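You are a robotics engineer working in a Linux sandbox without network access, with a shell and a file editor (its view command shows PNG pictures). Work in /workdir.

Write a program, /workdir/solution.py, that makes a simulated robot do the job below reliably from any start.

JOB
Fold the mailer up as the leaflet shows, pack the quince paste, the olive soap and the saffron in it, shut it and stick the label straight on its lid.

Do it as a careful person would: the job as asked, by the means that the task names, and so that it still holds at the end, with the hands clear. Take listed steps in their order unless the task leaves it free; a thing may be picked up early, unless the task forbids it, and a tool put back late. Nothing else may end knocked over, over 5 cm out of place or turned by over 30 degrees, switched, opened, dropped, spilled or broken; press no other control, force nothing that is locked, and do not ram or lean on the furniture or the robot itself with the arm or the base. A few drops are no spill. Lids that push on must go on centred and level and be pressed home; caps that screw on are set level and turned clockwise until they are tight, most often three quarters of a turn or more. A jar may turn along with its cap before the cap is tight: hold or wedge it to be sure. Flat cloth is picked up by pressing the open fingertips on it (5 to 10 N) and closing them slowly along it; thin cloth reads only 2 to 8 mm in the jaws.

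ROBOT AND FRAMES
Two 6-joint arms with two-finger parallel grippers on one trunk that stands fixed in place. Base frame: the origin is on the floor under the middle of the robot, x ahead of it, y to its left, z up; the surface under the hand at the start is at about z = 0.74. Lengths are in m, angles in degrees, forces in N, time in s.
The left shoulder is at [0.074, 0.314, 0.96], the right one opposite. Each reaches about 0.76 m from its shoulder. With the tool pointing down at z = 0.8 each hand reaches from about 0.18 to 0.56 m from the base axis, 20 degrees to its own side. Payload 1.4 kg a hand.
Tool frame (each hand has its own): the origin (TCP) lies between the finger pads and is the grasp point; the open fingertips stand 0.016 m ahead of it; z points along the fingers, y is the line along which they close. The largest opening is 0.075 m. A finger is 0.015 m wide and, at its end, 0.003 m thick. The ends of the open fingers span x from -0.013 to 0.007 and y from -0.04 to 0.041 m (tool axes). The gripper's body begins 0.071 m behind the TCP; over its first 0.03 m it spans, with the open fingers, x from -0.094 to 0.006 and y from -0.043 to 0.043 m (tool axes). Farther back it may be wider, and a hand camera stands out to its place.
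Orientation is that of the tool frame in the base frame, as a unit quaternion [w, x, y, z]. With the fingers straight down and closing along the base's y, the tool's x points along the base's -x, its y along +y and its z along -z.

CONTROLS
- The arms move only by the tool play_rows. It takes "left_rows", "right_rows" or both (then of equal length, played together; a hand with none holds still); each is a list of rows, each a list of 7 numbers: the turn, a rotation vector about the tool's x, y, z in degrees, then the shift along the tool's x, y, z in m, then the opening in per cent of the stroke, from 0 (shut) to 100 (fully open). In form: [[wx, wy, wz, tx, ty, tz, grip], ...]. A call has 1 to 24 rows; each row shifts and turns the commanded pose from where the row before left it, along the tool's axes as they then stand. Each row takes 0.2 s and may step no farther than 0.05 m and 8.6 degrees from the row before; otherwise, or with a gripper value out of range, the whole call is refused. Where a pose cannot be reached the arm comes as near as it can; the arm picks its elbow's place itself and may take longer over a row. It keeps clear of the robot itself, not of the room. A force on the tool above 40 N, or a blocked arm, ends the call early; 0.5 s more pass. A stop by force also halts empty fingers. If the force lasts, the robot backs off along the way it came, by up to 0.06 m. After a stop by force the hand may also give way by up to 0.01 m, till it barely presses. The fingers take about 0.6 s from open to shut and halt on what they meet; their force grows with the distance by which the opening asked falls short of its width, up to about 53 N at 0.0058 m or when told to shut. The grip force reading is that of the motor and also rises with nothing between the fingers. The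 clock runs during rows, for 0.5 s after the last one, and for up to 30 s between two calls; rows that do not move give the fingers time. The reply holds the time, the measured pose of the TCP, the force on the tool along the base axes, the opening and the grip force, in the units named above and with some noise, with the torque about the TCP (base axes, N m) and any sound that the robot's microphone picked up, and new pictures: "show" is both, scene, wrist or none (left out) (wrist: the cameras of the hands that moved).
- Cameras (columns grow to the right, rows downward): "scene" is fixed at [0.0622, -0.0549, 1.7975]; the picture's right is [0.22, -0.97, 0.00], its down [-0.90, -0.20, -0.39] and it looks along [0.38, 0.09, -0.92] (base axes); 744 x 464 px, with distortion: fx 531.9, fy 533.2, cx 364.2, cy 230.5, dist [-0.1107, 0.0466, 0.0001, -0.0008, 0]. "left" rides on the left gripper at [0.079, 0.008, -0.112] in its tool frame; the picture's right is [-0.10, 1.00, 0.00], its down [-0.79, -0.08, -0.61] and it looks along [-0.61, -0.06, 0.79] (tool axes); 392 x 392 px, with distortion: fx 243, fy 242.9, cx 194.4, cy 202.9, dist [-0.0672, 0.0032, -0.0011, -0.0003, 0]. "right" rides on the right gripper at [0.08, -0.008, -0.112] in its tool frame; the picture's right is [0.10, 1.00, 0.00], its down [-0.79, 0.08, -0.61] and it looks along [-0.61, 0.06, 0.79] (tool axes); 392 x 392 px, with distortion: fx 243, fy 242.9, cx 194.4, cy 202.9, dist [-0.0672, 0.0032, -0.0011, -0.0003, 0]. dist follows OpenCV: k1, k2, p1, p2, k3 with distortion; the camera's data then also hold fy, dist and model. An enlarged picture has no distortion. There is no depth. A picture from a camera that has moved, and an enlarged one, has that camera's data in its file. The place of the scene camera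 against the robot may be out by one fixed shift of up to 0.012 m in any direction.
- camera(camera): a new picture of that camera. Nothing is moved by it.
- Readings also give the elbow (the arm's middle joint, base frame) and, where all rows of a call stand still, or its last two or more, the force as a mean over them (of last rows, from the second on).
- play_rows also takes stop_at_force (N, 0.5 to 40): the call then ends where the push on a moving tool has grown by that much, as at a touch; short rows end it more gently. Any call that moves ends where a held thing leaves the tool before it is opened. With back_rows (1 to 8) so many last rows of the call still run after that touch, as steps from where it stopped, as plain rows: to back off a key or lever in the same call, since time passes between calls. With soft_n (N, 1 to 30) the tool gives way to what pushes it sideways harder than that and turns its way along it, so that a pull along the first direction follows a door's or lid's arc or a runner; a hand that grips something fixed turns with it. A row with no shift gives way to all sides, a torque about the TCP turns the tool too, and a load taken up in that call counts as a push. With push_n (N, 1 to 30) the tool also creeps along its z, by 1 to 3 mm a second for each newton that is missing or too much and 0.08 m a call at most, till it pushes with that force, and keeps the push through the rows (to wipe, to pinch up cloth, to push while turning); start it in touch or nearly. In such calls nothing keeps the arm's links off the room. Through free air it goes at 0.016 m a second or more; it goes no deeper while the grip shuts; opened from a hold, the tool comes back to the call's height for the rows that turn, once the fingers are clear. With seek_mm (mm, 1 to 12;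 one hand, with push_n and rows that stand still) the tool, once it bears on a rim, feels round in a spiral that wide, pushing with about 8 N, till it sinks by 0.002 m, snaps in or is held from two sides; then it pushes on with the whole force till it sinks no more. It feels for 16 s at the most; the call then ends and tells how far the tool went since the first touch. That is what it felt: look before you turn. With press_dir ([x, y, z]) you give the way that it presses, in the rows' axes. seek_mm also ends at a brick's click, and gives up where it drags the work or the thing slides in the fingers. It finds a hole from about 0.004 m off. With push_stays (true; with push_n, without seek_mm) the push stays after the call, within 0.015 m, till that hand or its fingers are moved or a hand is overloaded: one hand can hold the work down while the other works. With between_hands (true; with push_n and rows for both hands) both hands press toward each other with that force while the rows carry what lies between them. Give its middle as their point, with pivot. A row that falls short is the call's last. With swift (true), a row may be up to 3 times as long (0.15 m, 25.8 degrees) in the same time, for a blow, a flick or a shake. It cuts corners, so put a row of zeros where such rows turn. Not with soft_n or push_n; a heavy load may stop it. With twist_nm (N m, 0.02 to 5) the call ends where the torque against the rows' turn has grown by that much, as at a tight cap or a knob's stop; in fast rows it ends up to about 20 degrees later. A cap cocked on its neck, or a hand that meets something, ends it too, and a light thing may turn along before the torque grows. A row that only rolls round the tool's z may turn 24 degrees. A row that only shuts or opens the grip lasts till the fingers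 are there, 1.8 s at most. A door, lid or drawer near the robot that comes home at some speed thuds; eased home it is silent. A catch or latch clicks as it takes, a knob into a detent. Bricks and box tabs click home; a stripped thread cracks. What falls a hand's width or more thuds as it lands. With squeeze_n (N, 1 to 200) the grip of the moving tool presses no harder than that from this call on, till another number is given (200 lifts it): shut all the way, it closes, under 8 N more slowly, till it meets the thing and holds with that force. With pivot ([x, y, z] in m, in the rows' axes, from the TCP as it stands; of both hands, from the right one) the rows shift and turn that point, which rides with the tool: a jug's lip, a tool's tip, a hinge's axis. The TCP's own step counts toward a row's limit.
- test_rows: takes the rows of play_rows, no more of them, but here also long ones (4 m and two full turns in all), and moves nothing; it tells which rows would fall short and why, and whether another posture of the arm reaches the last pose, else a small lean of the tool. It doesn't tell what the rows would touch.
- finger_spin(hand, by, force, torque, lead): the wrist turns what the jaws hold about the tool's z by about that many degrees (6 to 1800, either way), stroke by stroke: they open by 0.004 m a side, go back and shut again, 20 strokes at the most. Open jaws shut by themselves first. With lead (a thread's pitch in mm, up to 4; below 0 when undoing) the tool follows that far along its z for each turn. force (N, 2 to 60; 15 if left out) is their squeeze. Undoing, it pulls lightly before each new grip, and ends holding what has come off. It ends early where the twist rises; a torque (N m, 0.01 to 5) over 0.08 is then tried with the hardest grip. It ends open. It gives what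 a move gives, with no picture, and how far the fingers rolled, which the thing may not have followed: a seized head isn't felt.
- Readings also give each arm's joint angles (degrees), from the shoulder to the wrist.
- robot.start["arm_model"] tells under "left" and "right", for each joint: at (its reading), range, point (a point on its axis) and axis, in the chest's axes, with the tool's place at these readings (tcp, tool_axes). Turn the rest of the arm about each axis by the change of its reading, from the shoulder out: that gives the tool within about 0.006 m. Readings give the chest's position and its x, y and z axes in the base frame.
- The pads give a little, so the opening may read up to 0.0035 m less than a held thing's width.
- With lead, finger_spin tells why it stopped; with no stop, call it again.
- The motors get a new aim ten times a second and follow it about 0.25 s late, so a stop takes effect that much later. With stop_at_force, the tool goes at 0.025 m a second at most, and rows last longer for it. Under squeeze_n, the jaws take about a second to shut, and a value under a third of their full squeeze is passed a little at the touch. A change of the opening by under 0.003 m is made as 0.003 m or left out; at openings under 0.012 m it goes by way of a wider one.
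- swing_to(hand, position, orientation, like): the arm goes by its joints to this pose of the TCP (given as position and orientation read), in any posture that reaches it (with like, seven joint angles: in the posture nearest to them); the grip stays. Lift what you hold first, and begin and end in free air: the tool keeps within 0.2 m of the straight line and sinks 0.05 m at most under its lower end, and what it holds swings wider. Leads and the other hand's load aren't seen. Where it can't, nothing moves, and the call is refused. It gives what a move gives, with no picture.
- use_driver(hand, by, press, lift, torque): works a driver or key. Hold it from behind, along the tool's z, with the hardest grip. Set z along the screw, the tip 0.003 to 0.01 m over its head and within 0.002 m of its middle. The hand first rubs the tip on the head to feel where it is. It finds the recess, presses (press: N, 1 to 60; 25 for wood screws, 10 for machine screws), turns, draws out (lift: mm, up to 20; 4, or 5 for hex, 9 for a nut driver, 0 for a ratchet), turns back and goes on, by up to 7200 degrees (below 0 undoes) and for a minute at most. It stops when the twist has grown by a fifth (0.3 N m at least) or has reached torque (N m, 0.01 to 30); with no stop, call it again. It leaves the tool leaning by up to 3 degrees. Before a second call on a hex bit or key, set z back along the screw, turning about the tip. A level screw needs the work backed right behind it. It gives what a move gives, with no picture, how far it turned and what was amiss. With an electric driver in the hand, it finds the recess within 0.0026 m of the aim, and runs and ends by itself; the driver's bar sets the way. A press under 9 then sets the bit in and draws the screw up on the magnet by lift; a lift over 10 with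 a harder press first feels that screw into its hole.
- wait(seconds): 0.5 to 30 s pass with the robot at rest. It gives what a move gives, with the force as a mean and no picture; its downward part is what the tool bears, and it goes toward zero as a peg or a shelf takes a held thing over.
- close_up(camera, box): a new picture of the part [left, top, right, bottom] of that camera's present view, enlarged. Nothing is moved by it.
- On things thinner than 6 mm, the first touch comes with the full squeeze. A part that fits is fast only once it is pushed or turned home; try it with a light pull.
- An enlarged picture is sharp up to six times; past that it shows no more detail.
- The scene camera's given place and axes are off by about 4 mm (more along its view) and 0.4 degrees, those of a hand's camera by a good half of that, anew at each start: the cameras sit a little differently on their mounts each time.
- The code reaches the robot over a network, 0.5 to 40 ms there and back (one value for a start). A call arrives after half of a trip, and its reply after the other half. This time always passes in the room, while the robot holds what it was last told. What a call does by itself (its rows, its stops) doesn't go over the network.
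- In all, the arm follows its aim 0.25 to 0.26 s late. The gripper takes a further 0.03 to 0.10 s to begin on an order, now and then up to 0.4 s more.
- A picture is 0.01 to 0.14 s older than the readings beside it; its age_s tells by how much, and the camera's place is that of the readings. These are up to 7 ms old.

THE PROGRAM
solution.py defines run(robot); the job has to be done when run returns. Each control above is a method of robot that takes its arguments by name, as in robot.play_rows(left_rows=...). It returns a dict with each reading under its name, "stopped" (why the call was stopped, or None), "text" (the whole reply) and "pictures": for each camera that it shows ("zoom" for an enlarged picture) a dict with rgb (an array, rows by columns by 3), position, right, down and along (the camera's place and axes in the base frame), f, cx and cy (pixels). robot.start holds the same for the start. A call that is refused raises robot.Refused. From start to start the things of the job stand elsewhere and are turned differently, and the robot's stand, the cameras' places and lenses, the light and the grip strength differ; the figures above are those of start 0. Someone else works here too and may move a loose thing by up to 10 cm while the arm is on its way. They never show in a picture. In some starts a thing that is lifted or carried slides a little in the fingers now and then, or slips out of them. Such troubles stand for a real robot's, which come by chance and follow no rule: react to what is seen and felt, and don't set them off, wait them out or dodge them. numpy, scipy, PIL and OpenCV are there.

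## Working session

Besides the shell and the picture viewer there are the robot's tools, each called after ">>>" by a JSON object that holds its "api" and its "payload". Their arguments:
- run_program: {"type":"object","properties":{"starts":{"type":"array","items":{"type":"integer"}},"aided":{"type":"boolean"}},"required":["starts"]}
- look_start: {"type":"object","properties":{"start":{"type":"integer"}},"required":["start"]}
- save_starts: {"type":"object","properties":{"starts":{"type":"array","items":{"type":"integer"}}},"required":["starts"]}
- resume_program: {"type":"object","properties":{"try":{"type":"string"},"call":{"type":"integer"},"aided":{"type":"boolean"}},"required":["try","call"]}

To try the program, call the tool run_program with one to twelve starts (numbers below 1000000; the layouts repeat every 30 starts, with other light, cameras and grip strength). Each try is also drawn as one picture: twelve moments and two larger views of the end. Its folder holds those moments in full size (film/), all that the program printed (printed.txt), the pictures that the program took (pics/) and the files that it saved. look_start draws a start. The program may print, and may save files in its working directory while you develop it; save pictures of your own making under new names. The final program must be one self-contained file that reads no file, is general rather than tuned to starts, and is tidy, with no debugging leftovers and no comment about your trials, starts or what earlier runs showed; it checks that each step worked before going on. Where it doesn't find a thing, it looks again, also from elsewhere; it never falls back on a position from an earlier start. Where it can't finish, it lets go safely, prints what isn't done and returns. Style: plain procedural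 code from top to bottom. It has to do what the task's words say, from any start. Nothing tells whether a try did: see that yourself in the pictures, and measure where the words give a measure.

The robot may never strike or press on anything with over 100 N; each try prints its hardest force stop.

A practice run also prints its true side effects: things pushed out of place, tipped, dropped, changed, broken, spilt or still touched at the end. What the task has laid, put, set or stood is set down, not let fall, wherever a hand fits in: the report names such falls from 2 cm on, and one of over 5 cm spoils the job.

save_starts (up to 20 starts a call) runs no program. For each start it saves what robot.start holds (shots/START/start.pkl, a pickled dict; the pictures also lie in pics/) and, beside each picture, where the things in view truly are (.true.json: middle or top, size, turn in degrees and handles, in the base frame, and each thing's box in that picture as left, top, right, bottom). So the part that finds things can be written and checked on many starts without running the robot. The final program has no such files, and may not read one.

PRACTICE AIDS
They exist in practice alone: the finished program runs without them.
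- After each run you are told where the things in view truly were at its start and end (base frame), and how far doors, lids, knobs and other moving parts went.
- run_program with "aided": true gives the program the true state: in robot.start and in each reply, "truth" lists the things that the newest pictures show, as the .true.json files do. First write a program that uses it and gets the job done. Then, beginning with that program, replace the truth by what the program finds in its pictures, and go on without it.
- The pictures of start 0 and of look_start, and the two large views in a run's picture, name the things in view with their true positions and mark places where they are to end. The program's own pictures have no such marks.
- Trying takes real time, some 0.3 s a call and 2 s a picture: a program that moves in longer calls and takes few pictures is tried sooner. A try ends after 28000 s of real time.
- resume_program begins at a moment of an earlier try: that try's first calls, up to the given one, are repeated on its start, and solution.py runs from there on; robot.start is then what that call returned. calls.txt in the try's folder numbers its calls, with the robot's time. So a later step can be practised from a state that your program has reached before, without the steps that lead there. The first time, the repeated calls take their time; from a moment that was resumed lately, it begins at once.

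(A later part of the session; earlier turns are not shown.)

```bash
cd /workdir; cat dev2/hooks.py; cat src/2_motion.py
```

```text
# ================= development hooks
import re as _re, sys as _sys, pickle as _pk, traceback as _tb, time as _time, functools as _ft
D = dict(mis=-1, n=0, truth={}, gauge=np.eye(4), log=[], shots=[], cheat=False, depth=0, fresh=[])
_NAMES = {"front wall": "front", "back wall": "back", "lid": "lid", "tuck flap": "tuck"}
for _s in HANDS:
    for _a, _b in (("front ear", "front ear"), ("back ear", "back ear"), ("lid wing", "wing"), ("outer wall", "outer"), ("wall top", "top"), ("inner wall", "inner")):
        _NAMES[f"{_s} {_a}"] = f"{_s} {_b}"
def _short(k): return ''.join(w[0] for w in k.split()).upper() if ' ' in k else k[:2]
def say(*a): print(*a, file=D['out'])
def true_angles(): return {_NAMES[k[7:]]: t["now"] for k, t in D["truth"].items() if "now" in t and k[7:] in _NAMES}
def true_pose(name="mailer"):
    t = D["truth"].get(name)
    if t is None: return None
    z = TABLE + CARD / 2 if name == "mailer" else t["centre"][2] - t["size"][2] / 2
    return D["gauge"] @ level(*t["centre"][:2], t["yaw"], z)
def fmt(T): return 'None' if T is None else f"({T[0,3]*1000:.0f},{T[1,3]*1000:.0f},{yaw_of(T):.1f})"
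def off(A, B):
    if A is None or B is None: return '-'
    E = np.linalg.inv(B) @ A
    return f"[{E[0,3]*1000:.1f},{E[1,3]*1000:.1f},{yaw_of(E):.1f}]"
def state():
    M = true_pose()
    return f"M{fmt(M)} t{D['truth'].get('mailer',{}).get('tilt')} mine{off(S['M'], M)} " + ' '.join(f"{_short(k)}{v:.0f}" for k, v in sorted(true_angles().items()) if abs(v) > 1.5)
_call = call
def call(name, **kw):
    r = _call(name, **kw)
    D["n"] += 1
    if name == "test_rows":
        if "fall short" in r["text"]: say(f"  ?? {D['n']} {[f.name + ':' + str(f.lineno) for f in _tb.extract_stack()[-5:-2]]} " + _re.sub(r"(, \d+)+ ", "..", r["text"])[:200])
        return r
    if "truth" in r:
        D["truth"].update({t["name"]: t for t in r["truth"]}); D["fresh"] = [t["name"] for t in r["truth"]]
    stack = [f.name for f in _tb.extract_stack() if f.filename == say.__code__.co_filename and f.name not in ('call', 'drive', 'go', 'fly', 'wrapper', 'run', 'experiment', 'steps', '<lambda>', 'traced', 'attempt')]
    line = next((f.lineno for f in _tb.extract_stack()[::-1] if f.name == stack[-1]), 0) if stack else 0
    if "left_position" in r:
        Mi = np.linalg.inv(S["M"]); s = f"{D['n']} {r.get('time_s', 0):.0f}s {stack[-1] if stack else ''}:{line}"
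        for h in HANDS:
            if h + "_rows" in kw:
                T, A = pose(h), aimed(h)
                s += f" |{h[0]} p{np.round(apply(Mi, T[:3, 3]) * 1000).astype(int).tolist()} e{np.round(Mi[:3, :3] @ (T[:3, 3] - A[:3, 3]) * 1000).astype(int).tolist()} F{np.round(Mi[:3, :3] @ r[h + '_ft_force']).astype(int).tolist()} g{r[h + '_opening'] * 1000:.0f}" + (f"/{r[h + '_grasp_force']:.0f}" if r[h + '_grasp_force'] > 2 else '')
        s = s.replace(', ', ',')
        if "truth" in r: s += ' |' + state()
        heard = [l for l in r["text"].splitlines() if "heard" in l.lower()]
        if r.get("stopped") or "out of reach" in r["text"] or heard:
            note = f"  !! {D['n']} {stack[-1] if stack else ''}:{line} {r.get('stopped') or ''} {' '.join(heard)} " + ' '.join(l for l in r['text'].splitlines() if 'out of reach' in l)[:200]
            s += '\n' + note
            if "held thing" not in note: say(note[:260])
        print(s, file=D['calls'])
        D["log"].append(dict(n=D["n"], fn=stack, line=line, q={h: joints(h) for h in HANDS}, aim={h: S[h]["aim"] for h in HANDS}, gap={h: r[h + "_opening"] for h in HANDS},
                             F={h: r[h + "_ft_force"] for h in HANDS}, errors={h: S[h]["errors"] for h in HANDS}, M=S["M"], true=true_pose(), angles=true_angles(), mine=dict(S["angles"])))
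    return r
_snapshot = snapshot
def snapshot(camera, box=None):
    pic = _snapshot(camera, box)
    stack = [f.name for f in _tb.extract_stack() if f.filename == say.__code__.co_filename and f.name not in ('wrapper', 'run', 'experiment', 'steps', '<lambda>', 'snapshot')]
    D["shots"].append(dict(n=D["n"], fn=stack, pic={k: (cv2.imencode('.png', v)[1] if k == 'rgb' else v) for k, v in pic.items() if k != 'log'}, truth=dict(D["truth"]), fresh=D["fresh"], gauge=D["gauge"],
                           M=S["M"], angles=dict(S["angles"]), q={h: joints(h) for h in HANDS}, tip={h: pose(h) for h in HANDS}, gap={h: opening(h) for h in HANDS}, held=S["held"], ask=D.get("ask"),
                           things=dict(S["things"])))
    return pic
def checkpoint():
    _pk.dump(({k: v for k, v in S.items() if k != "robot" and k not in HANDS}, {h: {**S[h], "sightings": S[h]["sightings"] if not S["angles"] else []} for h in HANDS},
              {k: D[k] for k in ("n", "truth", "gauge")}), open(f"S{D['n']}.pkl", "wb"))
def _wrap(name, save):
    f = globals()[name]
    @_ft.wraps(f)
    def wrapper(*a, **kw):
        if save and not __import__('os').path.exists(f"S{D['n']}.pkl"): checkpoint()
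        n0, t0 = D["n"], S["reply"].get("time_s", 0)
        args = ','.join(fmt(x) if isinstance(x, np.ndarray) and x.shape == (4, 4) else str(x) for x in a if not callable(x))
        D["depth"] += 1
        try:
            r = f(*a, **kw)
        except Trouble as e:
            say(f"{'.' * D['depth']}{name}({args}) @{n0}-{D['n']} TROUBLE {e} {state()}"); raise
        finally:
            D["depth"] -= 1
        extra = state()
        if name == "find": extra = f"{fmt(r)} off{off(r, true_pose(a[0]))}" + ('' if S["things"][a[0]][1] == SIZES[a[0]] else ' STANDS')
        if name in ("pick", "shove", "stow"):
            t = D["truth"].get(a[0]); extra = f"{bool(r)} " + (f"{fmt(true_pose(a[0]))} in box{off(true_pose(a[0]), true_pose())} z{t['centre'][2]} t{t['tilt']}" if t else '')
        if name in ("take_label", "lay_label", "press_label"):
            t = D["truth"].get("label"); extra += f" label{off(true_pose('label'), true_pose())} z{t['foot_top_z']} t{t['tilt']}" if t else ''
        if name == "sight": extra = f"{len(S[a[0]]['sightings'])} views miss{np.round(calibrate(a[0]), 1)} err{np.round(S[a[0]]['errors'][:6], 1)} {np.round(S[a[0]]['errors'][6:9] * 1000)}"; args = a[0]
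        say(f"{'.' * (D['depth'] + 1)}{name}({args}) @{n0}-{D['n']} {S['reply'].get('time_s', 0):.0f}s {extra}")
        return r
    globals()[name] = wrapper
_find_blank = find_blank
def find_blank():
    r = _find_blank()
    if "mailer" in D["truth"] and not D.get("gauged"):
        D["gauge"] = np.eye(4); D["gauge"] = S["M"] @ np.linalg.inv(true_pose()); D["gauged"] = True
    return r
_see = see
def see(creases={}, **kw):
    D["ask"] = dict(creases)
    n0 = len(D["shots"]); M0 = S["M"]
    if S["held"]: follow(); M0 = S["M"]
    held = S["held"]
    try: _see(creases)
    finally:
        ta = true_angles()
        say('.' * (D['depth'] + 1) + f"see @{D['n']} {''.join(s['pic']['camera'][0] for s in D['shots'][n0:])} {off(M0, true_pose())}->{off(S['M'], true_pose())} m{D['mis']:.2f} " + ' '.join(f"{'*' * (k in creases)}{_short(k)}{v:.0f}/{ta.get(k, np.nan):.0f}" for k, v in S["angles"].items() if k in creases or abs(v - ta.get(k, v)) > 6))
    if D["cheat"]:
        S["M"] = true_pose(); S["M"] = level(*S["M"][:2, 3], yaw_of(S["M"])); S["held"] = held
        S["angles"].update({k: ta.get(k, v) for k, v in S["angles"].items()})
_mismatch = mismatch
def mismatch(*a):
    D["mis"] = _mismatch(*a); return D["mis"]
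for _n in ("sight find shove pick drag break_crease raise_back crease_back push_front_wall pinch carry hand_over push_ear stand_back_wall_up roll_side latch_side "
           "withdraw stow pack push_wing bend_tuck take_over_tuck lower_lid press_lid take_label lay_label press_label").split():
    if _n in globals(): _wrap(_n, _n not in ("find", "sight", "pick"))
def steps(a=0, b=99, cheat=None):
    if cheat is not None: D["cheat"] = cheat
    for k, (step, name) in list(enumerate(STEPS))[a:b]:
        checkpoint(); say(f"== {k} {step.__name__} @{D['n']} {S['reply'].get('time_s', 0):.0f}s real {_time.time() - D['t0']:.0f}s cpu {_time.process_time():.0f}s")
        def traced():
            try: step()
            except Trouble as e:
                say("FAIL", e, [f"{f.name}:{f.lineno}" for f in _tb.extract_tb(e.__traceback__) if f.name not in ('wrapper', 'traced', 'require')], f"@{D['n']}"); checkpoint()
                scene_of(apply(S["M"], corners([0.4, 0.4, 0.2])), 0); raise
        if not attempt(traced, D.get("tries", 3)): raise Trouble("gave up")
def run(robot):
    D.update(out=open("log.txt", "w", buffering=1), calls=open("calls_log.txt", "w", buffering=1), t0=_time.time(), n=0, log=[], shots=[], truth={}, gauge=np.eye(4), gauged=False)
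    np.set_printoptions(precision=1, suppress=True)
    if not RESUME: begin(robot)
    else:
        S["robot"] = robot
        cands = [_pk.load(open(f"/workdir/runs/{a}/S{b}.pkl", "rb")) for a, b in zip(RESUME[::2], RESUME[1::2])]
        s, arms, d = min(cands, key=lambda c: np.abs(np.array(c[0]["reply"]["chest position"]) - robot.start.get("chest position", 0)).sum() * 1000 + sum(np.abs(np.array(c[0]["reply"][h + "_joint angles"]) - robot.start.get(h + "_joint angles", 0)).sum() for h in HANDS) + abs(c[0]["reply"]["time_s"] - robot.start.get("time_s", 0)))
        S.update({'clicks': 0, 'latched': [], **s}); S.update(arms); D.update(d, gauged=True)
    try:
        experiment()
    except Trouble as e:
        say("TROUBLE", e, [f"{f.name}:{f.lineno}" for f in _tb.extract_tb(e.__traceback__) if f.name not in ('wrapper', 'run', 'experiment', 'steps', 'require')])
        try:
            scene_of(apply(S["M"], corners([0.4, 0.4, 0.2])), 0); [snapshot(h) for h in HANDS]
        except Exception: pass
    except Exception:
        say(_tb.format_exc()[-900:])
    finally:
        checkpoint(); say(f"== end @{D['n']} {S['reply'].get('time_s', 0):.0f}s real {_time.time() - D['t0']:.0f}s cpu {_time.process_time():.0f}s", state())
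        _pk.dump(D["log"], open("log.pkl", "wb")); _pk.dump(D["shots"], open("shots.pkl", "wb"))
_drive = drive
def drive(paths, hold=0, **options):
    n = D.get("fine")
    if not n: return _drive(paths, hold, **options)
    total = max(map(len, paths.values()))
    for k in range(0, total, n):
        _drive({h: p[min(k, len(p) - 1):k + n] for h, p in paths.items()}, hold if k + n >= total else 0, **options)
_print = print
def print(*a, file=None):
    _print(*a, file=file) if file else _print('PRINT', str(a[0])[:150], file=D['out'])
def probe_limits(hand):
    q0 = np.array([-20.0 * SIGN[hand], 20, 90, 40, 80, 0]); out = []
    def ok(q):
        qs = [*np.linspace(read_joints(hand), q0, 8)[1:], *np.linspace(q0, q, 17)[1:]]
        poses = [S[hand]["command"], *(chain(hand, q)[0] for q in qs)]
        moves = [np.linalg.inv(a) @ b for a, b in zip(poses, poses[1:])]
        t = call("test_rows", **{hand + "_rows": [[float(v) for v in (*rotvec(m[:3, :3]), *m[:3, 3], 100)] for m in moves]})["text"]
        return "fall short" not in t
    o = D['out']; D['out'] = open('/dev/null', 'w')
    for j, lim in ((3, 88), (5, 118), (5, -118), (4, 2), (2, 2)):
        a, b = q0[j], lim + 8 * np.sign(lim - q0[j])
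        for _ in range(7):
            q = q0.copy(); q[j] = (a + b) / 2
            a, b = (q[j], b) if ok(q) else (a, q[j])
        out.append((j, round(a, 1)))
    D['out'] = o; say('limits', hand, out, S[hand]["errors"][:6])
# ---------------------------------------------------------------- the arms

JOINTS = [0, 1, 3, 4, 5, 6]
TIP = shift([0, 0, 0.016])
SINK = -0.0015 * UP
STIFFNESS = np.radians([80.0, 80.0, 80.0, 10.0, 10.0, 10.0])  # of the servos, N m a degree
FLEX = np.array([0.05, 0.05, 0.06, 0.45, 0.9, 0.5])  # give behind the encoders, degrees a N m
LAG = np.array([0.25, 1.0, 0.55, 0.6, 0.5, 0.45])  # degrees that friction holds a joint back
SAG = np.array([0.0, 0.14, 0.08, 0.0, 0.0, 0.0])
MASSES = np.array([0, 1.3, 1.0, 0.4, 0.4, 0.7])
MOST_GIVE = 0.08
MOST_TRIM = 3.0
NO_FORCE = np.zeros(3)
FINGER_SECTIONS = ((0, -.008, .003), (.015, -.018, .005), (.03, -.028, .007), (.045, -.042, .013), (.058, -.057, .018),
                   (.073, -.092, .024), (.105, -.094, .024))  # distance from the end, far edge, thickness


def finger_points(gap):
    return [(x, s * (gap / 2 + thick), -d) for s in (1, -1) for d, edge, thick in FINGER_SECTIONS
            for x in np.linspace(edge, 0.006, 4)]


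def read_pose(hand):
    w, x, y, z = S["reply"][hand + "_orientation"]
    return frame(Rotation.from_quat([x, y, z, w]).as_matrix(), S["reply"][hand + "_position"])


def read_joints(hand):
    return np.array(S["reply"][hand + "_joint angles"])[JOINTS]


def opening(hand):
    return S["reply"][hand + "_opening"]


def begin(robot):
    """Sets up what is known of the arms. `errors` holds joint zeros, base shift and the camera's mount."""
    S.clear()
    S.update(robot=robot, reply=robot.start, M=np.eye(4), angles={}, things={}, card={}, held=None, load=None,
             clicks=0, latched=[], worked=set())
    S["scene"] = {**robot.start["pictures"]["scene"], "correction": np.eye(4)}
    chest = np.array(robot.start["chest position"])
    for hand in HANDS:
        model = robot.start["arm_model"][hand]
        S[hand] = dict(
            zero=np.array(model["at"])[JOINTS], range=np.array(model["range"])[JOINTS].T,
            points=np.array(model["point"])[JOINTS] + chest, axes=np.array([unit(model["axis"][j]) for j in JOINTS]),
            tool=frame(Rotation.from_matrix(np.array(model["tool_axes"]).T).as_matrix(), model["tcp"] + chest),
            errors=np.zeros(15), contact=np.zeros(3), way=np.zeros(6), gap=STROKE, sightings=[])
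        start_afresh(hand)


def start_afresh(hand):
    """Takes the measured pose for the commanded one."""
    S[hand].update(command=read_pose(hand), sent=read_joints(hand), push=NO_FORCE)
    S[hand]["aim"] = joints(hand)


def settle(hand):
    """Makes the measured pose the commanded one, for the robot too."""
    S[hand]["command"], reading = read_pose(hand), S["reply"]
    call("swing_to", hand=hand, position=list(reading[hand + "_position"]),
         orientation=list(reading[hand + "_orientation"]), like=list(reading[hand + "_joint angles"]))


def call(name, **arguments):
    try:
        reply = getattr(S["robot"], name)(**arguments)
    except S["robot"].Refused as refusal:
        raise Trouble(f"{name} was refused: {refusal}")
    if "left_position" in reply:
        S["reply"] = reply
        S["clicks"] += any("heard" in line and "click" in line for line in reply["text"].splitlines())
    return reply


def chain(hand, q):
    """The TCP's pose, the joints' points and the joints' axes at the joint angles q."""
    arm, T, points, axes = S[hand], np.eye(4), [], []
    for point, axis, turn in zip(arm["points"], arm["axes"], q - arm["zero"]):
        points.append(apply(T, point))
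        axes.append(T[:3, :3] @ axis)
        T = T @ hinge(point, axis, turn)
    return T @ arm["tool"], np.array(points), np.array(axes)


def torques(hand, q, push, weight=0.0):
    """Joint torques from what the fingers push against and from the arm's weight."""
    T, points, axes = chain(hand, q)
    centres = np.array([points[0], points[1:3].mean(0), points[2:4].mean(0), *points[3:5], apply(T, [-0.03, 0, -0.1])])
    moments = np.cumsum((MASSES[:, None] * centres)[::-1], 0)[::-1] - np.cumsum(MASSES[::-1])[::-1, None] * points
    levers = apply(T @ TIP, S[hand]["contact"]) - points
    return (axes * (np.cross(moments, -9.8 * weight * UP) - np.cross(levers, push))).sum(1)


def joints(hand):
    """The joints' true angles."""
    q = read_joints(hand)
    return q + S[hand]["errors"][:6] + FLEX * torques(hand, q, S[hand]["push"], 1.0)


def tip_at(hand, q):
    return shift(S[hand]["errors"][6:9] + SINK) @ chain(hand, q)[0] @ TIP


def pose(hand):
    return tip_at(hand, joints(hand))


def aimed(hand):
    return tip_at(hand, S[hand]["aim"])


def limits(hand):
    """The joints' usable range, short of their stops and of a stretched elbow."""
    low, high = S[hand]["range"] + S[hand]["errors"][:6]
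    return low + [2, 2, 20, 2, 2, 2], high - 2


def solve_joints(hand, T, q):
    """Joint angles near q for the pose T and by how much they miss it; at a joint's limit the attitude gives way."""
    low, high = limits(hand)
    goal, tried = shift(-S[hand]["errors"][6:9] - SINK) @ T, []
    for _ in range(50):
        now, points, axes = chain(hand, q)
        now = now @ TIP
        error = np.r_[goal[:3, 3] - now[:3, 3], np.radians(rotvec(goal[:3, :3] @ now[:3, :3].T))]
        tried.append((q, np.linalg.norm(error[:3]) / 0.003 + np.degrees(np.linalg.norm(error[3:])) / 10))
        J = np.vstack([np.cross(axes, now[:3, 3] - points).T, axes.T])
        step = np.linalg.lstsq(np.vstack([J, 0.01 * np.eye(6)]), np.r_[error, np.zeros(6)], rcond=None)[0]
        stuck = ((q <= low) & (step < 0)) | ((q >= high) & (step > 0))
        if stuck.any():
            weights = np.repeat([1, 0.02], 3)
            J = np.vstack([weights[:, None] * J * ~stuck, 0.002 * np.eye(6)])
            step = np.linalg.lstsq(J, np.r_[weights * error, np.zeros(6)], rcond=None)[0]
        if np.abs(step).max() < 1e-4:
            break
        q = np.clip(q + np.degrees(step) * min(1, 0.4 / np.abs(step).max()), low, high)
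    return min(tried, key=lambda result: result[1])


def best_joints(hand, T):
    """As solve_joints, in whichever posture reaches T; a miss under 1 is near enough."""
    tried = []
    for roll in (0, -80, 80):
        tried.append(solve_joints(hand, T, np.array([30.0 * SIGN[hand], 40, 85, 30, 90, roll])))
        if tried[-1][1] < 0.1:
            break
    return min(tried, key=lambda result: result[1])


def track(hand, way, step, turn):
    """Rows of (joints, force, gap) along straight lines through a pose, or a list of poses.

    A pose may come in a tuple with the force to push with there (in the mailer's frame) and the jaws' gap.
    """
    q, T, force, gap, rows = S[hand]["aim"], aimed(hand), S[hand]["push"], S[hand]["gap"], []
    for stop in way if isinstance(way, list) else [way]:
        goal, push, *wanted = stop if isinstance(stop, tuple) else (stop, NO_FORCE)
        push, wanted = S["M"][:3, :3] @ push, wanted[0] if wanted else gap
        distance, angle = apart(T, goal)
        n = int(np.ceil(max(distance / step, angle / turn, np.linalg.norm(push - force) / 7, 1e-6)))
        for t, P in zip(np.arange(1, n + 1) / n, between(T, goal, n)):
            q, miss = solve_joints(hand, P, q)
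            require(miss < 1, f"the {hand} hand can't reach")
            f = force + t * (push - force)
            give = apart(chain(hand, q - torques(hand, q, f) / STIFFNESS)[0], chain(hand, q)[0])[0]
            rows.append((q, f * min(1, MOST_GIVE / (give + 1e-9)), gap + t * (wanted - gap)))
        T, force, gap = goal, push, wanted
    return rows


def by_joints(hand, way):
    """Rows of (joints, force, gap) that turn all joints evenly from pose to pose."""
    start, rows = S[hand]["aim"], []
    for T in way if isinstance(way, list) else [way]:
        goal, miss = best_joints(hand, T)
        require(miss < 1, f"the {hand} hand can't reach")
        poses = [tip_at(hand, q) for q in np.linspace(start, goal, 9)]
        n = 8 * np.max([np.divide(apart(a, b), (0.04, 7.5)) for a, b in zip(poses, poses[1:])])
        n = int(max(n, np.abs(goal - start).max() / 8)) + 1
        rows += [(q, NO_FORCE, S[hand]["gap"]) for q in np.linspace(start, goal, n + 1)[1:]]
        start = goal
    return rows


def row_step(vector, most, digits):
    """As much of a turn or shift as one row takes, rounded as the robot rounds it, so that the rows add up truly."""
    size = np.linalg.norm(vector)
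    return np.round(unit(vector) * min(size, most), digits) * (size > 0.1 ** digits)


def next_row(hand, q, force, gap):
    """The row that brings the soft arm to q while it pushes with that force."""
    arm = S[hand]
    sent = q - arm["errors"][:6] - FLEX * torques(hand, q, force, 1.0) - torques(hand, q, force) / STIFFNESS
    arm["way"] = np.clip(arm["way"] + (sent - arm["sent"]) / 0.15, -1, 1)
    target = np.clip(sent - SAG + LAG * arm["way"], arm["range"][0] + 1.2, arm["range"][1] - 1.2)
    move = np.linalg.inv(arm["command"]) @ chain(hand, target)[0]
    turn, offset = row_step(rotvec(move[:3, :3]), 8.5, 1), row_step(move[:3, 3], 0.049, 4)
    arm.update(command=arm["command"] @ frame(rot(turn, np.linalg.norm(turn)), offset), aim=q, push=force, sent=sent,
               gap=gap)
    return [float(v) for v in (*turn, *offset, np.clip(100 * gap / STROKE, 0, 100))]


def missing_force(hand):
    """The further push that would bring the fingers to where they are aimed."""
    levers = np.array([torques(hand, S[hand]["aim"], direction) for direction in np.eye(3)])
    return np.linalg.solve(levers * np.radians(1 / STIFFNESS) @ levers.T, (aimed(hand) - pose(hand))[:3, 3])


def drive(paths, hold=0, feel=None, **options):
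    """Plays the hands' rows together, and the last of them `hold` more times.

    The forces are eased where the robot would take them for a block or for a move against its own body.
    The hand named by `feel` goes a few rows at a time and trims its force so as to stay on its way.
    """
    total, done, ease = max(map(len, paths.values())) + hold, 0, 1.0
    trim = dict.fromkeys(paths, NO_FORCE)
    while done < total:
        span, before = range(done, min(done + (3 if feel else 24), total)), {hand: dict(S[hand]) for hand in paths}
        rows = {hand + "_rows": [next_row(hand, q, ease * (force + trim[hand]), gap)
                                 for q, force, gap in (path[min(k, len(path) - 1)] for k in span)]
                for hand, path in paths.items()}
        verdict = call("test_rows", **rows)["text"]
        if "fall short" in verdict:
            for hand in paths:
                S[hand].update(before[hand])
            ease -= 0.15
            require(ease > 0.3, verdict)
            continue
        reply = call("play_rows", **rows, **options)
        stopped, done = reply["stopped"] or "", span.stop
        on_course = all(apart(pose(hand), aimed(hand))[0] < 0.02 for hand in paths)
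        if "held thing" in stopped and S["load"] not in paths or "blocked" in stopped and on_course and ease > 0.6:
            done = span.start + int(re.search(r"row (\d+)", stopped).group(1)) - 1
            total, ease = total + 2, ease - 0.15 * ("blocked" in stopped)
            for hand in HANDS:
                S[hand]["command"] = read_pose(hand)
                if hand not in paths and S[hand]["push"].any():
                    stay(hand, S[hand]["gap"], hold=2)
        elif stopped:
            for hand in HANDS:
                start_afresh(hand)
            raise (Slip if "held thing" in stopped else Trouble)(stopped)
        elif short := re.search(r"out of reach.*?row (\d+)", reply["text"]):
            done, total, ease = span.start + int(short.group(1)), total + 2, ease - 0.15
            for hand in paths:
                settle(hand)
            require(ease > 0.5, "a move fell short")
        elif feel:
            wanted = trim[feel] + 0.7 * missing_force(feel)
            trim[feel] = unit(wanted) * min(np.linalg.norm(wanted), MOST_TRIM)


def allowed(hand, way, gap):
    """Whether the robot finds that the hand can go through these poses without meeting its body."""
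    qs = [q - S[hand]["errors"][:6] for q, _, _ in by_joints(hand, way)]
    poses = [S[hand]["command"], *(chain(hand, q)[0] for q in qs[::-(len(qs) // 24 + 1)][::-1])]
    moves = [np.linalg.inv(a) @ b for a, b in zip(poses, poses[1:])]
    rows = [[float(v) for v in (*rotvec(move[:3, :3]), *move[:3, 3], 100 * gap / STROKE)] for move in moves]
    return "fall short" not in call("test_rows", **{hand + "_rows": rows})["text"]


def go(hand, way, other=None, gap=None, step=0.008, turn=5.0, **options):
    """Moves a hand, and the other one along with it if it has a way too, in straight lines."""
    if gap is not None:
        S[hand]["gap"] = gap
    ways = {hand: way, OTHER[hand]: other}
    drive({h: track(h, w, step, turn) for h, w in ways.items() if w is not None}, **options)


def fly(hand, way, other=None, gap=None, **options):
    """As go, but through free air and by the joints; a gap is for both hands."""
    ways = {h: w for h, w in ((hand, way), (OTHER[hand], other)) if w is not None}
    for h in ways if gap is not None else ():
        S[h]["gap"] = gap
    drive({h: by_joints(h, w) for h, w in ways.items()}, **options)


def stay(hand, gap, **options):
    """Sets the jaws while the arm keeps its place and its push."""
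    drive({hand: [(S[hand]["aim"], S[hand]["push"], gap)]}, **options)


def pause(seconds):
    call("wait", seconds=seconds)


def at(point, pointing, camera):
    """A hand's pose given in the mailer's frame."""
    return S["M"] @ frame(tool_axes(pointing, np.asarray(camera, float)), point)


def shifted(T, offset):
    return shift(S["M"][:3, :3] @ offset) @ T


def finger(T, x=0.0, y=0.0):
    """The hand's pose that puts the point (x, y) of the fingers' ends at T."""
    return T @ shift([-x, -y, 0])


def resting(T):
    """The hand's pose that puts the lowest corner of the shut fingers at T."""
    return finger(T, 0.006 if T[2, 0] < 0 else -0.008, -0.003 * np.sign(T[2, 1]))


def turned(T, point, axis, degrees):
    """T turned about a line given in the mailer's frame."""
    return hinge(apply(S["M"], point), S["M"][:3, :3] @ axis, degrees) @ T


def fingertip(hand):
    """Where the hand touches, in the mailer's frame."""
    return apply(np.linalg.inv(S["M"]) @ pose(hand), S[hand]["contact"])


def shoulder(hand):
    return S[hand]["points"][0] * [1, 1, 0]


def nearer_hand(T):
    return "left" if T[1, 3] > 0.05 else "right"


def parked(hand):
    s = SIGN[hand]
    return frame(tool_axes([0.1, -0.15 * s, -1], np.array([-1, s, 0])), [0.22, -0.48 * s, 0.97])


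def park():
    fly("left", parked("left"), parked("right"), gap=STROKE, hold=1)


def standby(hand):
    """A pose beside the mailer from which the hand's camera sees it."""
    s = SIGN[hand]
    return frame(tool_axes([0.2 - 0.1 * s, 1.05 * s, -1], -X), S["M"][:3, 3] + [0.015 * s - 0.085, -0.235 * s, 0.17])


def stand_by():
    fly("left", standby("left"), standby("right"), gap=0.0, hold=1)
```

```bash
cd /workdir; for r in runs/121_start* runs/116_start* runs/115_start*; do grep -E " (take_over_tuck|lower_lid|press_lid):" $r/calls_log.txt | tail -n +6 | head -5 | sed -E "s/ mine\S+//; s/ [0-9]+s ([a-z_]+):[0-9]+/ \1/; s/ ba[0-9]+ fr/ fr/; s/ LBE.*LW/ LW/; s/ RBE.*RW/ RW/" | cut -c1-150 | sed "s|^|$(basename $r | cut -c5-) |" | sed -n '1,4p' ; done 2>/dev/null | head -120
```

```text
start234 1222 take_over_tuck |r p[236,-72,173] e[2,0,3] F[1,1,0] g12 |M(412,106,-88.8) t0 fr90 LW100 li-5 RW100 tu105
start234 1224 lower_lid |l p[-11,-14,110] e[-3,4,5] F[0,0,3] g50/2 |M(413,105,-88.8) t0 fr90 LW100 li42 RW99 tu115
start234 1226 lower_lid |l p[-7,-17,84] e[0,4,1] F[-2,-1,6] g54 |M(421,104,-88.8) t0 fr90 LW100 li64 RW99 tu108
start234 1228 lower_lid |l p[-9,-32,73] e[-1,9,1] F[1,0,-1] g43 |M(410,106,-86.8) t0 fr89 LW100 li89 RW99 tu90
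start243 942 take_over_tuck |r p[234,-72,173] e[0,0,3] F[-1,-1,-2] g12 |M(412,102,-89.2) t0 fr90 LW99 li-6 RW99 tu105
start243 944 lower_lid |l p[-9,-14,110] e[-2,4,6] F[-2,1,5] g51/3 |M(415,100,-89.2) t0 fr90 LW99 li41 RW99 tu115
start243 946 lower_lid |l p[-7,-18,85] e[0,3,2] F[0,-2,6] g55 |M(420,99,-89.2) t0 fr90 LW99 li61 RW99 tu112
start243 948 lower_lid |l p[-8,-30,79] e[0,10,6] F[0,0,0] g44 |M(414,99,-88.2) t0 fr90 LW99 li84 RW99 tu95
start244 1008 take_over_tuck |r p[235,-72,171] e[0,-1,1] F[-1,-2,-2] g12 |M(411,103,-89.8) t0 fr90 LW100 li-7 RW99 tu105
start244 1010 lower_lid |l p[-10,-16,108] e[-2,1,3] F[-1,1,4] g49/2 |M(414,102,-88.8) t0 fr90 LW99 li44 RW99 tu115
start244 1012 lower_lid |l p[-8,-18,84] e[-1,2,1] F[-1,-1,4] g54/2 |M(418,101,-88.8) t0 fr90 LW99 li63 RW99 tu113
start244 1014 lower_lid |l p[-9,-28,90] e[-1,12,17] F[0,-1,2] g44 |M(415,101,-88.8) t0 fr90 LW99 li69 RW99 tu105
start248 1091 take_over_tuck |r p[234,-72,173] e[-1,-1,3] F[1,4,-1] g12 |M(408,103,-90.2) t0 fr90 LW99 li-11 RW95 tu112
start248 1093 lower_lid |l p[-10,-17,108] e[-2,1,3] F[-1,2,2] g50 |M(410,102,-90.2) t0 fr90 LW99 li44 RW95 tu114
start248 1095 lower_lid |l p[-9,-18,84] e[-1,3,0] F[-1,0,5] g54/2 |M(415,102,-90.2) t0 fr90 LW99 li64 RW95 tu112
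start248 1097 lower_lid |l p[-8,-28,79] e[-1,13,6] F[0,-1,0] g44 |M(412,102,-90.2) t0 fr90 LW99 li84 RW95 tu96
start249 1026 take_over_tuck |r p[236,-73,168] e[1,-2,-2] F[-1,0,-2] g12 |M(410,99,-89.6) t0 fr90 LW99 li-8 RW96 tu109
start249 1028 lower_lid |l p[-10,-14,110] e[-3,3,5] F[-1,2,4] g49/3 |M(412,98,-89.6) t0 fr90 LW99 li41 RW96 tu115
start249 1030 lower_lid |l p[-8,-16,84] e[-1,4,1] F[0,-1,5] g54/3 |M(416,97,-89.6) t0 fr90 LW99 li60 RW96 tu114
start249 1032 lower_lid |l p[-11,-34,69] e[-3,6,-3] F[0,-3,3] g43 |M(410,98,-88.6) t0 fr89 LW99 li91 RW96 tu88
start250 945 take_over_tuck |r p[236,-69,171] e[0,0,1] F[-1,0,-1] g12 |M(410,100,-87.9) t0 fr90 LW100 li-9 RW97 tu107
start250 947 lower_lid |l p[-8,-14,111] e[0,4,6] F[-1,2,4] g51/3 |M(411,100,-87.9) t0 fr90 LW100 li41 RW97 tu115
start250 949 lower_lid |l p[-7,-18,84] e[1,3,1] F[0,-1,5] g54 |M(414,100,-87.9) t0 fr90 LW100 li62 RW97 tu112
start250 951 lower_lid |l p[-10,-37,80] e[-3,3,7] F[0,-2,2] g43 |M(412,100,-87.9) t0 fr90 LW100 li80 RW97 tu98
start251 1067 take_over_tuck |r p[237,-71,172] e[2,-1,2] F[-1,1,-3] g12 |M(409,100,-89.9) t0 fr90 LW100 li-8 RW99 tu109
start251 1069 lower_lid |l p[-10,-14,110] e[-2,3,6] F[0,1,4] g51/3 |M(409,100,-89.9) t0 fr90 LW100 li40 RW99 tu115
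start251 1071 lower_lid |l p[-7,-17,85] e[0,3,2] F[0,-2,6] g54 |M(412,99,-89.9) t0 fr90 LW100 li60 RW99 tu114
start251 1073 lower_lid |l p[-7,-25,89] e[1,15,17] F[1,-1,0] g43 |M(410,99,-89.9) t0 fr90 LW99 li70 RW99 tu104
start252 1011 take_over_tuck |r p[236,-70,175] e[1,0,5] F[-2,-2,-2] g12 |M(407,100,-90.3) t0 fr90 LW100 li-6 RW99 tu103
start252 1013 lower_lid |l p[-7,-15,111] e[1,3,6] F[-2,4,5] g51/3 |M(410,99,-90.3) t0 fr90 LW100 li41 RW99 tu115
start252 1015 lower_lid |l p[-6,-18,86] e[1,3,3] F[0,-1,5] g55 |M(417,98,-90.3) t0 fr90 LW99 li62 RW99 tu110
start252 1017 lower_lid |l p[-4,-21,94] e[4,19,22] F[0,-1,1] g43 |M(415,97,-89.3) t0 fr90 LW99 li66 RW99 tu106
start253 993 take_over_tuck |r p[234,-74,170] e[0,-1,0] F[0,0,-3] g12 |M(411,101,-89.8) t0 fr90 LW100 li-8 RW99 tu106
start253 995 lower_lid |l p[-12,-15,106] e[-4,2,1] F[1,1,2] g50/4 |M(412,101,-89.8) t0 fr90 LW100 li44 RW99 tu115
start253 997 lower_lid |l p[-11,-16,82] e[-3,5,-1] F[0,-1,5] g53/2 |M(418,100,-89.8) t0 fr90 LW100 li65 RW99 tu109
start253 999 lower_lid |l p[-9,-23,88] e[-2,18,15] F[1,-2,2] g43 |M(414,100,-88.8) t0 fr90 LW100 li72 RW99 tu103
start254 1127 take_over_tuck |r p[235,-73,170] e[0,-1,0] F[-1,-1,-1] g12 |M(409,101,-89.7) t0 fr90 LW100 li-9 RW100 tu108
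start254 1129 lower_lid |l p[-8,-15,109] e[-1,3,5] F[-1,1,4] g51/5 |M(412,100,-89.7) t0 fr90 LW99 li42 RW100 tu115
start254 1131 lower_lid |l p[-4,-2,101] e[4,18,18] F[-2,-2,10] g58/27 |M(425,95,-88.7) t0 fr90 LW99 li44 RW100 tu115
start254 1133 lower_lid |l p[-3,30,112] e[5,70,40] F[-4,-2,14] g58/54 |M(427,96,-89.7) t20 fr90 LW99 li47 RW100 tu115
start255 1017 take_over_tuck |r p[236,-70,172] e[1,0,2] F[-1,-1,-2] g12 |M(408,102,-89.4) t0 fr90 LW100 li-7 RW99 tu105
start255 1019 lower_lid |l p[-8,-16,108] e[-1,1,4] F[-1,0,2] g50 |M(413,100,-89.4) t0 fr90 LW100 li43 RW99 tu115
start255 1021 lower_lid |l p[-7,-17,87] e[1,4,4] F[0,-2,6] g54/2 |M(417,99,-89.4) t0 fr90 LW100 li60 RW99 tu114
start255 1023 lower_lid |l p[-5,-23,95] e[2,17,22] F[0,-1,2] g43 |M(416,99,-89.4) t0 fr90 LW100 li65 RW99 tu106
start64 1129 take_over_tuck |r p[234,-73,173] e[0,0,3] F[-2,0,-2] g12 |M(418,105,-85.1) t0 fr90 LW100 li-8 RW99 tu108
start64 1131 lower_lid |l p[-9,-10,111] e[-2,7,7] F[0,1,3] g51 |M(418,105,-85.1) t0 fr90 LW100 li40 RW99 tu115
start64 1133 lower_lid |l p[-8,-15,86] e[0,5,2] F[0,-2,6] g55 |M(420,105,-85.1) t0 fr90 LW100 li61 RW99 tu110
start64 1135 lower_lid |l p[-8,-28,78] e[-1,12,6] F[0,0,0] g44 |M(413,105,-85.1) t0 fr90 LW100 li83 RW99 tu96
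start15 1234 take_over_tuck |r p[235,-73,173] e[0,0,3] F[0,2,-1] g12 |M(410,103,-89.1) t0 fr90 LW99 li-9 RW99 tu105
start15 1236 lower_lid |l p[-11,-15,108] e[-4,2,3] F[0,1,3] g49/4 |M(412,103,-89.1) t0 fr90 LW99 li43 RW99 tu115
start15 1238 lower_lid |l p[-10,-17,84] e[-2,4,1] F[-1,0,5] g55/3 |M(417,102,-89.1) t0 fr90 LW99 li61 RW99 tu111
start15 1240 lower_lid |l p[-10,-27,80] e[-2,13,7] F[-1,0,0] g44 |M(412,103,-89.1) t0 fr90 LW99 li81 RW99 tu98
start230 1072 take_over_tuck |r p[236,-69,171] e[1,-1,1] F[-1,-3,-2] g12 |M(407,101,-90.2) t0 fr89 LW100 li-5 RW100 tu106
start230 1074 lower_lid |l p[-7,-16,110] e[0,1,5] F[-1,3,3] g52 |M(407,101,-90.2) t0 fr89 LW100 li42 RW100 tu114
start230 1076 lower_lid |l p[-6,-19,85] e[1,2,1] F[-1,-2,6] g54/3 |M(411,101,-89.2) t0 fr89 LW100 li64 RW100 tu111
start230 1078 lower_lid |l p[-7,-30,83] e[0,10,10] F[1,0,-1] g43 |M(405,102,-89.2) t0 fr89 LW100 li80 RW99 tu98
start234 1427 take_over_tuck |r p[235,-70,173] e[0,2,3] F[-1,0,0] g12 |M(422,107,-84.8) t0 fr90 LW99 li-4 RW99 tu106
start234 1429 lower_lid |l p[-8,-8,115] e[0,10,10] F[0,2,5] g50 |M(422,107,-84.8) t0 fr90 LW99 li41 RW99 tu111
start234 1431 lower_lid |l p[-4,-11,93] e[3,10,10] F[-2,-2,9] g54 |M(428,105,-84.8) t0 fr90 LW99 li57 RW99 tu107
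start234 1433 lower_lid |l p[-11,-35,70] e[-3,5,-2] F[0,-3,4] g44 |M(412,110,-82.8) t0 fr89 LW99 li91 RW99 tu88
start240 1227 take_over_tuck |r p[237,-70,171] e[2,0,1] F[0,0,-2] g12 |M(409,101,-90.0) t0 fr90 LW99 li-6 RW100 tu106
start240 1229 lower_lid |l p[-8,-15,110] e[-1,2,5] F[-1,1,4] g51/2 |M(410,101,-90.0) t0 fr90 LW99 li40 RW100 tu115
start240 1231 lower_lid |l p[-7,-17,85] e[1,3,1] F[-1,-1,6] g54 |M(415,100,-90.0) t0 fr90 LW99 li61 RW100 tu112
start240 1233 lower_lid |l p[-2,-20,94] e[5,20,21] F[0,0,1] g44 |M(415,97,-88.0) t0 fr89 LW99 li65 RW99 tu105
start241 965 take_over_tuck |r p[235,-72,170] e[0,0,0] F[-1,0,-2] g12 |M(412,104,-89.6) t0 fr90 LW99 li-8 RW100 tu108
start241 967 lower_lid |l p[-9,-14,109] e[-2,4,5] F[-1,4,2] g50/5 |M(412,104,-89.6) t0 fr90 LW99 li42 RW100 tu115
start241 969 lower_lid |l p[-8,-17,85] e[-1,4,2] F[-1,-1,7] g53 |M(415,104,-89.6) t0 fr90 LW99 li60 RW99 tu114
start241 971 lower_lid |l p[-7,-26,86] e[1,14,13] F[-1,-1,0] g43 |M(411,103,-88.6) t0 fr90 LW99 li75 RW99 tu102
start242 1028 take_over_tuck |r p[237,-73,170] e[2,-2,0] F[-1,-1,-2] g12 |M(412,103,-88.5) t0 fr89 LW100 li-7 RW100 tu106
start242 1030 lower_lid |l p[-10,-15,111] e[-3,3,6] F[-1,2,4] g50/2 |M(413,102,-88.5) t0 fr89 LW100 li41 RW100 tu115
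start242 1032 lower_lid |l p[-9,-18,84] e[-1,3,1] F[0,-1,5] g55/2 |M(419,101,-88.5) t0 fr89 LW100 li62 RW100 tu109
start242 1034 lower_lid |l p[-7,-23,91] e[1,17,18] F[0,0,1] g43 |M(414,101,-88.5) t0 fr89 LW99 li69 RW100 tu104
start245 1031 take_over_tuck |r p[236,-67,171] e[1,2,1] F[-2,1,-2] g12 |M(415,101,-90.8) t0 fr90 LW100 li-8 RW100 tu104
start245 1033 lower_lid |l p[-12,-15,106] e[-4,2,1] F[-1,2,3] g49/2 |M(416,101,-90.8) t0 fr90 LW100 li48 RW100 tu108
start245 1035 lower_lid |l p[-11,-17,82] e[-4,4,-1] F[0,-1,5] g55 |M(418,101,-90.8) t0 fr90 LW100 li66 RW99 tu105
start245 1037 lower_lid |l p[-13,-34,80] e[-6,6,8] F[0,-1,0] g45 |M(415,102,-90.8) t0 fr90 LW100 li81 RW99 tu98
start247 1000 take_over_tuck |r p[240,-70,174] e[4,0,4] F[0,-4,-2] g12 |M(413,99,-89.8) t0 fr90 LW100 li-6 RW100 tu105
start247 1002 lower_lid |l p[-8,-11,113] e[0,6,8] F[-1,0,4] g51/3 |M(414,99,-89.8) t0 fr90 LW100 li39 RW100 tu115
start247 1004 lower_lid |l p[-7,-15,88] e[1,5,5] F[0,-1,6] g54/2 |M(416,98,-89.8) t0 fr90 LW100 li58 RW100 tu114
start247 1006 lower_lid |l p[-8,-29,82] e[0,11,9] F[-1,0,0] g44 |M(409,100,-88.8) t0 fr90 LW100 li80 RW100 tu98
start64 1208 take_over_tuck |r p[234,-74,172] e[0,1,2] F[0,1,-2] g12 |M(415,108,-88.1) t0 fr90 LW100 li-10 RW102 tu107
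start64 1210 lower_lid |l p[-14,-10,109] e[-6,7,4] F[-1,1,4] g49/3 |M(417,107,-88.1) t0 fr90 LW100 li42 RW102 tu115
start64 1212 lower_lid |l p[-12,-12,85] e[-5,8,1] F[-1,0,5] g55/2 |M(424,106,-88.1) t0 fr90 LW100 li60 RW102 tu109
start64 1214 lower_lid |l p[-13,-26,76] e[-6,14,4] F[0,1,0] g43 |M(415,107,-88.1) t0 fr90 LW99 li84 RW102 tu95
start96 1099 take_over_tuck |r p[236,-72,172] e[1,-2,2] F[-1,-1,-2] g12 |M(411,99,-89.1) t0 fr90 LW99 li-7 RW100 tu103
start96 1101 lower_lid |l p[-6,-12,109] e[1,5,4] F[1,3,2] g49/2 |M(412,99,-90.1) t0 fr90 LW99 li43 RW100 tu114
start96 1103 lower_lid |l p[-5,-20,80] e[3,0,-3] F[-1,-1,6] g55 |M(413,99,-90.1) t0 fr90 LW99 li67 RW99 tu105
start96 1105 lower_lid |l p[-9,-42,70] e[-1,-1,-3] F[-3,-5,7] g44 |M(412,100,-89.1) t0 fr89 LW99 li91 RW99 tu88
start15 1205 take_over_tuck |r p[236,-72,172] e[1,-1,2] F[1,1,-2] g12 |M(409,97,-89.1) t0 fr90 LW100 li-5 RW100 tu105
start15 1207 lower_lid |l p[-8,-16,110] e[0,2,6] F[-2,1,5] g51/4 |M(411,96,-89.1) t0 fr90 LW100 li41 RW100 tu115
start15 1209 lower_lid |l p[-6,-18,87] e[2,2,4] F[0,0,5] g54/2 |M(417,95,-89.1) t0 fr90 LW100 li60 RW100 tu112
start15 1211 lower_lid |l p[-7,-30,81] e[1,10,8] F[0,0,0] g44 |M(412,95,-89.1) t0 fr90 LW100 li82 RW100 tu97
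start230 1283 take_over_tuck |r p[232,-74,171] e[-2,-1,1] F[-1,-2,-2] g12 |M(411,101,-89.2) t0 fr89 LW103 li-9 RW100 tu105
start230 1285 lower_lid |l p[-10,-14,111] e[-2,4,6] F[-1,-2,4] g51/3 |M(411,101,-89.2) t0 fr89 LW103 li41 RW100 tu115
start230 1287 lower_lid |l p[-8,-19,84] e[0,2,1] F[-1,-1,5] g54/2 |M(416,100,-89.2) t0 fr89 LW103 li64 RW100 tu108
start230 1289 lower_lid |l p[-10,-30,80] e[-2,11,8] F[0,-1,2] g43 |M(412,101,-89.2) t0 fr89 LW103 li81 RW100 tu98
start233 1046 take_over_tuck |r p[235,-72,171] e[1,-1,1] F[-1,2,-1] g12 |M(411,103,-89.5) t0 fr90 LW99 li-7 RW100 tu104
start233 1048 lower_lid |l p[-12,-12,112] e[-4,6,7] F[0,0,6] g49/4 |M(411,103,-89.5) t0 fr90 LW99 li39 RW100 tu115
start233 1050 lower_lid |l p[-10,-17,85] e[-2,3,1] F[-1,-1,6] g54 |M(413,103,-89.5) t0 fr90 LW99 li60 RW100 tu113
start233 1052 lower_lid |l p[-10,-27,89] e[-3,13,16] F[0,0,1] g43 |M(409,103,-88.5) t0 fr90 LW99 li69 RW100 tu104
start234 1391 take_over_tuck |r p[235,-68,172] e[0,1,2] F[-2,-1,-2] g12 |M(412,100,-89.8) t0 fr90 LW100 li-6 RW102 tu110
start234 1393 lower_lid |l p[-11,-13,111] e[-3,5,6] F[-1,2,6] g49/4 |M(414,99,-89.8) t0 fr90 LW100 li42 RW102 tu115
start234 1395 lower_lid |l p[-9,-17,84] e[-1,3,0] F[0,0,6] g54 |M(421,97,-89.8) t0 fr90 LW99 li66 RW102 tu106
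start234 1397 lower_lid |l p[-9,-17,91] e[-2,24,19] F[1,1,3] g44/6 |M(417,97,-88.8) t0 fr90 LW99 li63 RW102 tu115
start236 1016 take_over_tuck |r p[235,-74,171] e[0,-3,1] F[-1,-2,-2] g12 |M(411,103,-89.8) t0 fr89 LW99 li-10 RW100 tu106
start236 1018 lower_lid |l p[-9,-14,108] e[-2,3,3] F[0,2,3] g50 |M(413,103,-89.8) t0 fr89 LW99 li43 RW99 tu114
start236 1020 lower_lid |l p[-8,-17,85] e[0,4,1] F[-1,-1,6] g54 |M(416,102,-89.8) t0 fr89 LW99 li61 RW99 tu113
start236 1022 lower_lid |l p[-6,-21,93] e[1,19,20] F[-2,-1,2] g43/2 |M(415,102,-89.8) t0 fr90 LW99 li65 RW99 tu106
start237 918 take_over_tuck |r p[235,-72,175] e[0,-1,5] F[-2,-1,-2] g12 |M(408,102,-89.8) t0 fr90 LW100 li-7 RW100 tu110
start237 920 lower_lid |l p[-10,-16,111] e[-2,2,6] F[-1,1,6] g51/3 |M(409,102,-89.8) t0 fr90 LW100 li40 RW100 tu115
start237 922 lower_lid |l p[-7,-18,87] e[0,3,3] F[0,-2,6] g55 |M(413,100,-88.8) t0 fr90 LW100 li60 RW100 tu112
start237 924 lower_lid |l p[-6,-22,94] e[2,18,21] F[0,-1,1] g43 |M(413,99,-88.8) t0 fr90 LW100 li66 RW100 tu106
start238 977 take_over_tuck |r p[237,-71,170] e[2,-1,0] F[0,0,-2] g12 |M(409,101,-89.8) t0 fr90 LW100 li-7 RW99 tu108
start238 979 lower_lid |l p[-10,-14,108] e[-2,4,4] F[-2,1,6] g50 |M(410,100,-89.8) t0 fr90 LW99 li44 RW99 tu114
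start238 981 lower_lid |l p[-9,-18,83] e[-1,3,-1] F[-1,-1,6] g54/2 |M(412,100,-89.8) t0 fr90 LW99 li64 RW99 tu111
start238 983 lower_lid |l p[-12,-35,80] e[-4,5,8] F[0,0,1] g42 |M(409,100,-89.8) t0 fr90 LW99 li80 RW99 tu99
start239 1016 take_over_tuck |r p[235,-71,171] e[1,0,1] F[0,-1,-2] g12 |M(412,101,-89.7) t0 fr90 LW100 li-8 RW95 tu111
start239 1018 lower_lid |l p[-10,-15,107] e[-2,3,2] F[1,4,3] g50 |M(414,101,-89.7) t0 fr90 LW100 li45 RW95 tu114
start239 1020 lower_lid |l p[-8,-14,86] e[0,7,3] F[-2,-2,7] g54/3 |M(420,99,-89.7) t0 fr90 LW100 li60 RW95 tu114
start239 1022 lower_lid |l p[-9,-30,76] e[-1,11,3] F[1,1,-1] g44 |M(411,101,-88.7) t0 fr89 LW100 li87 RW95 tu93
```

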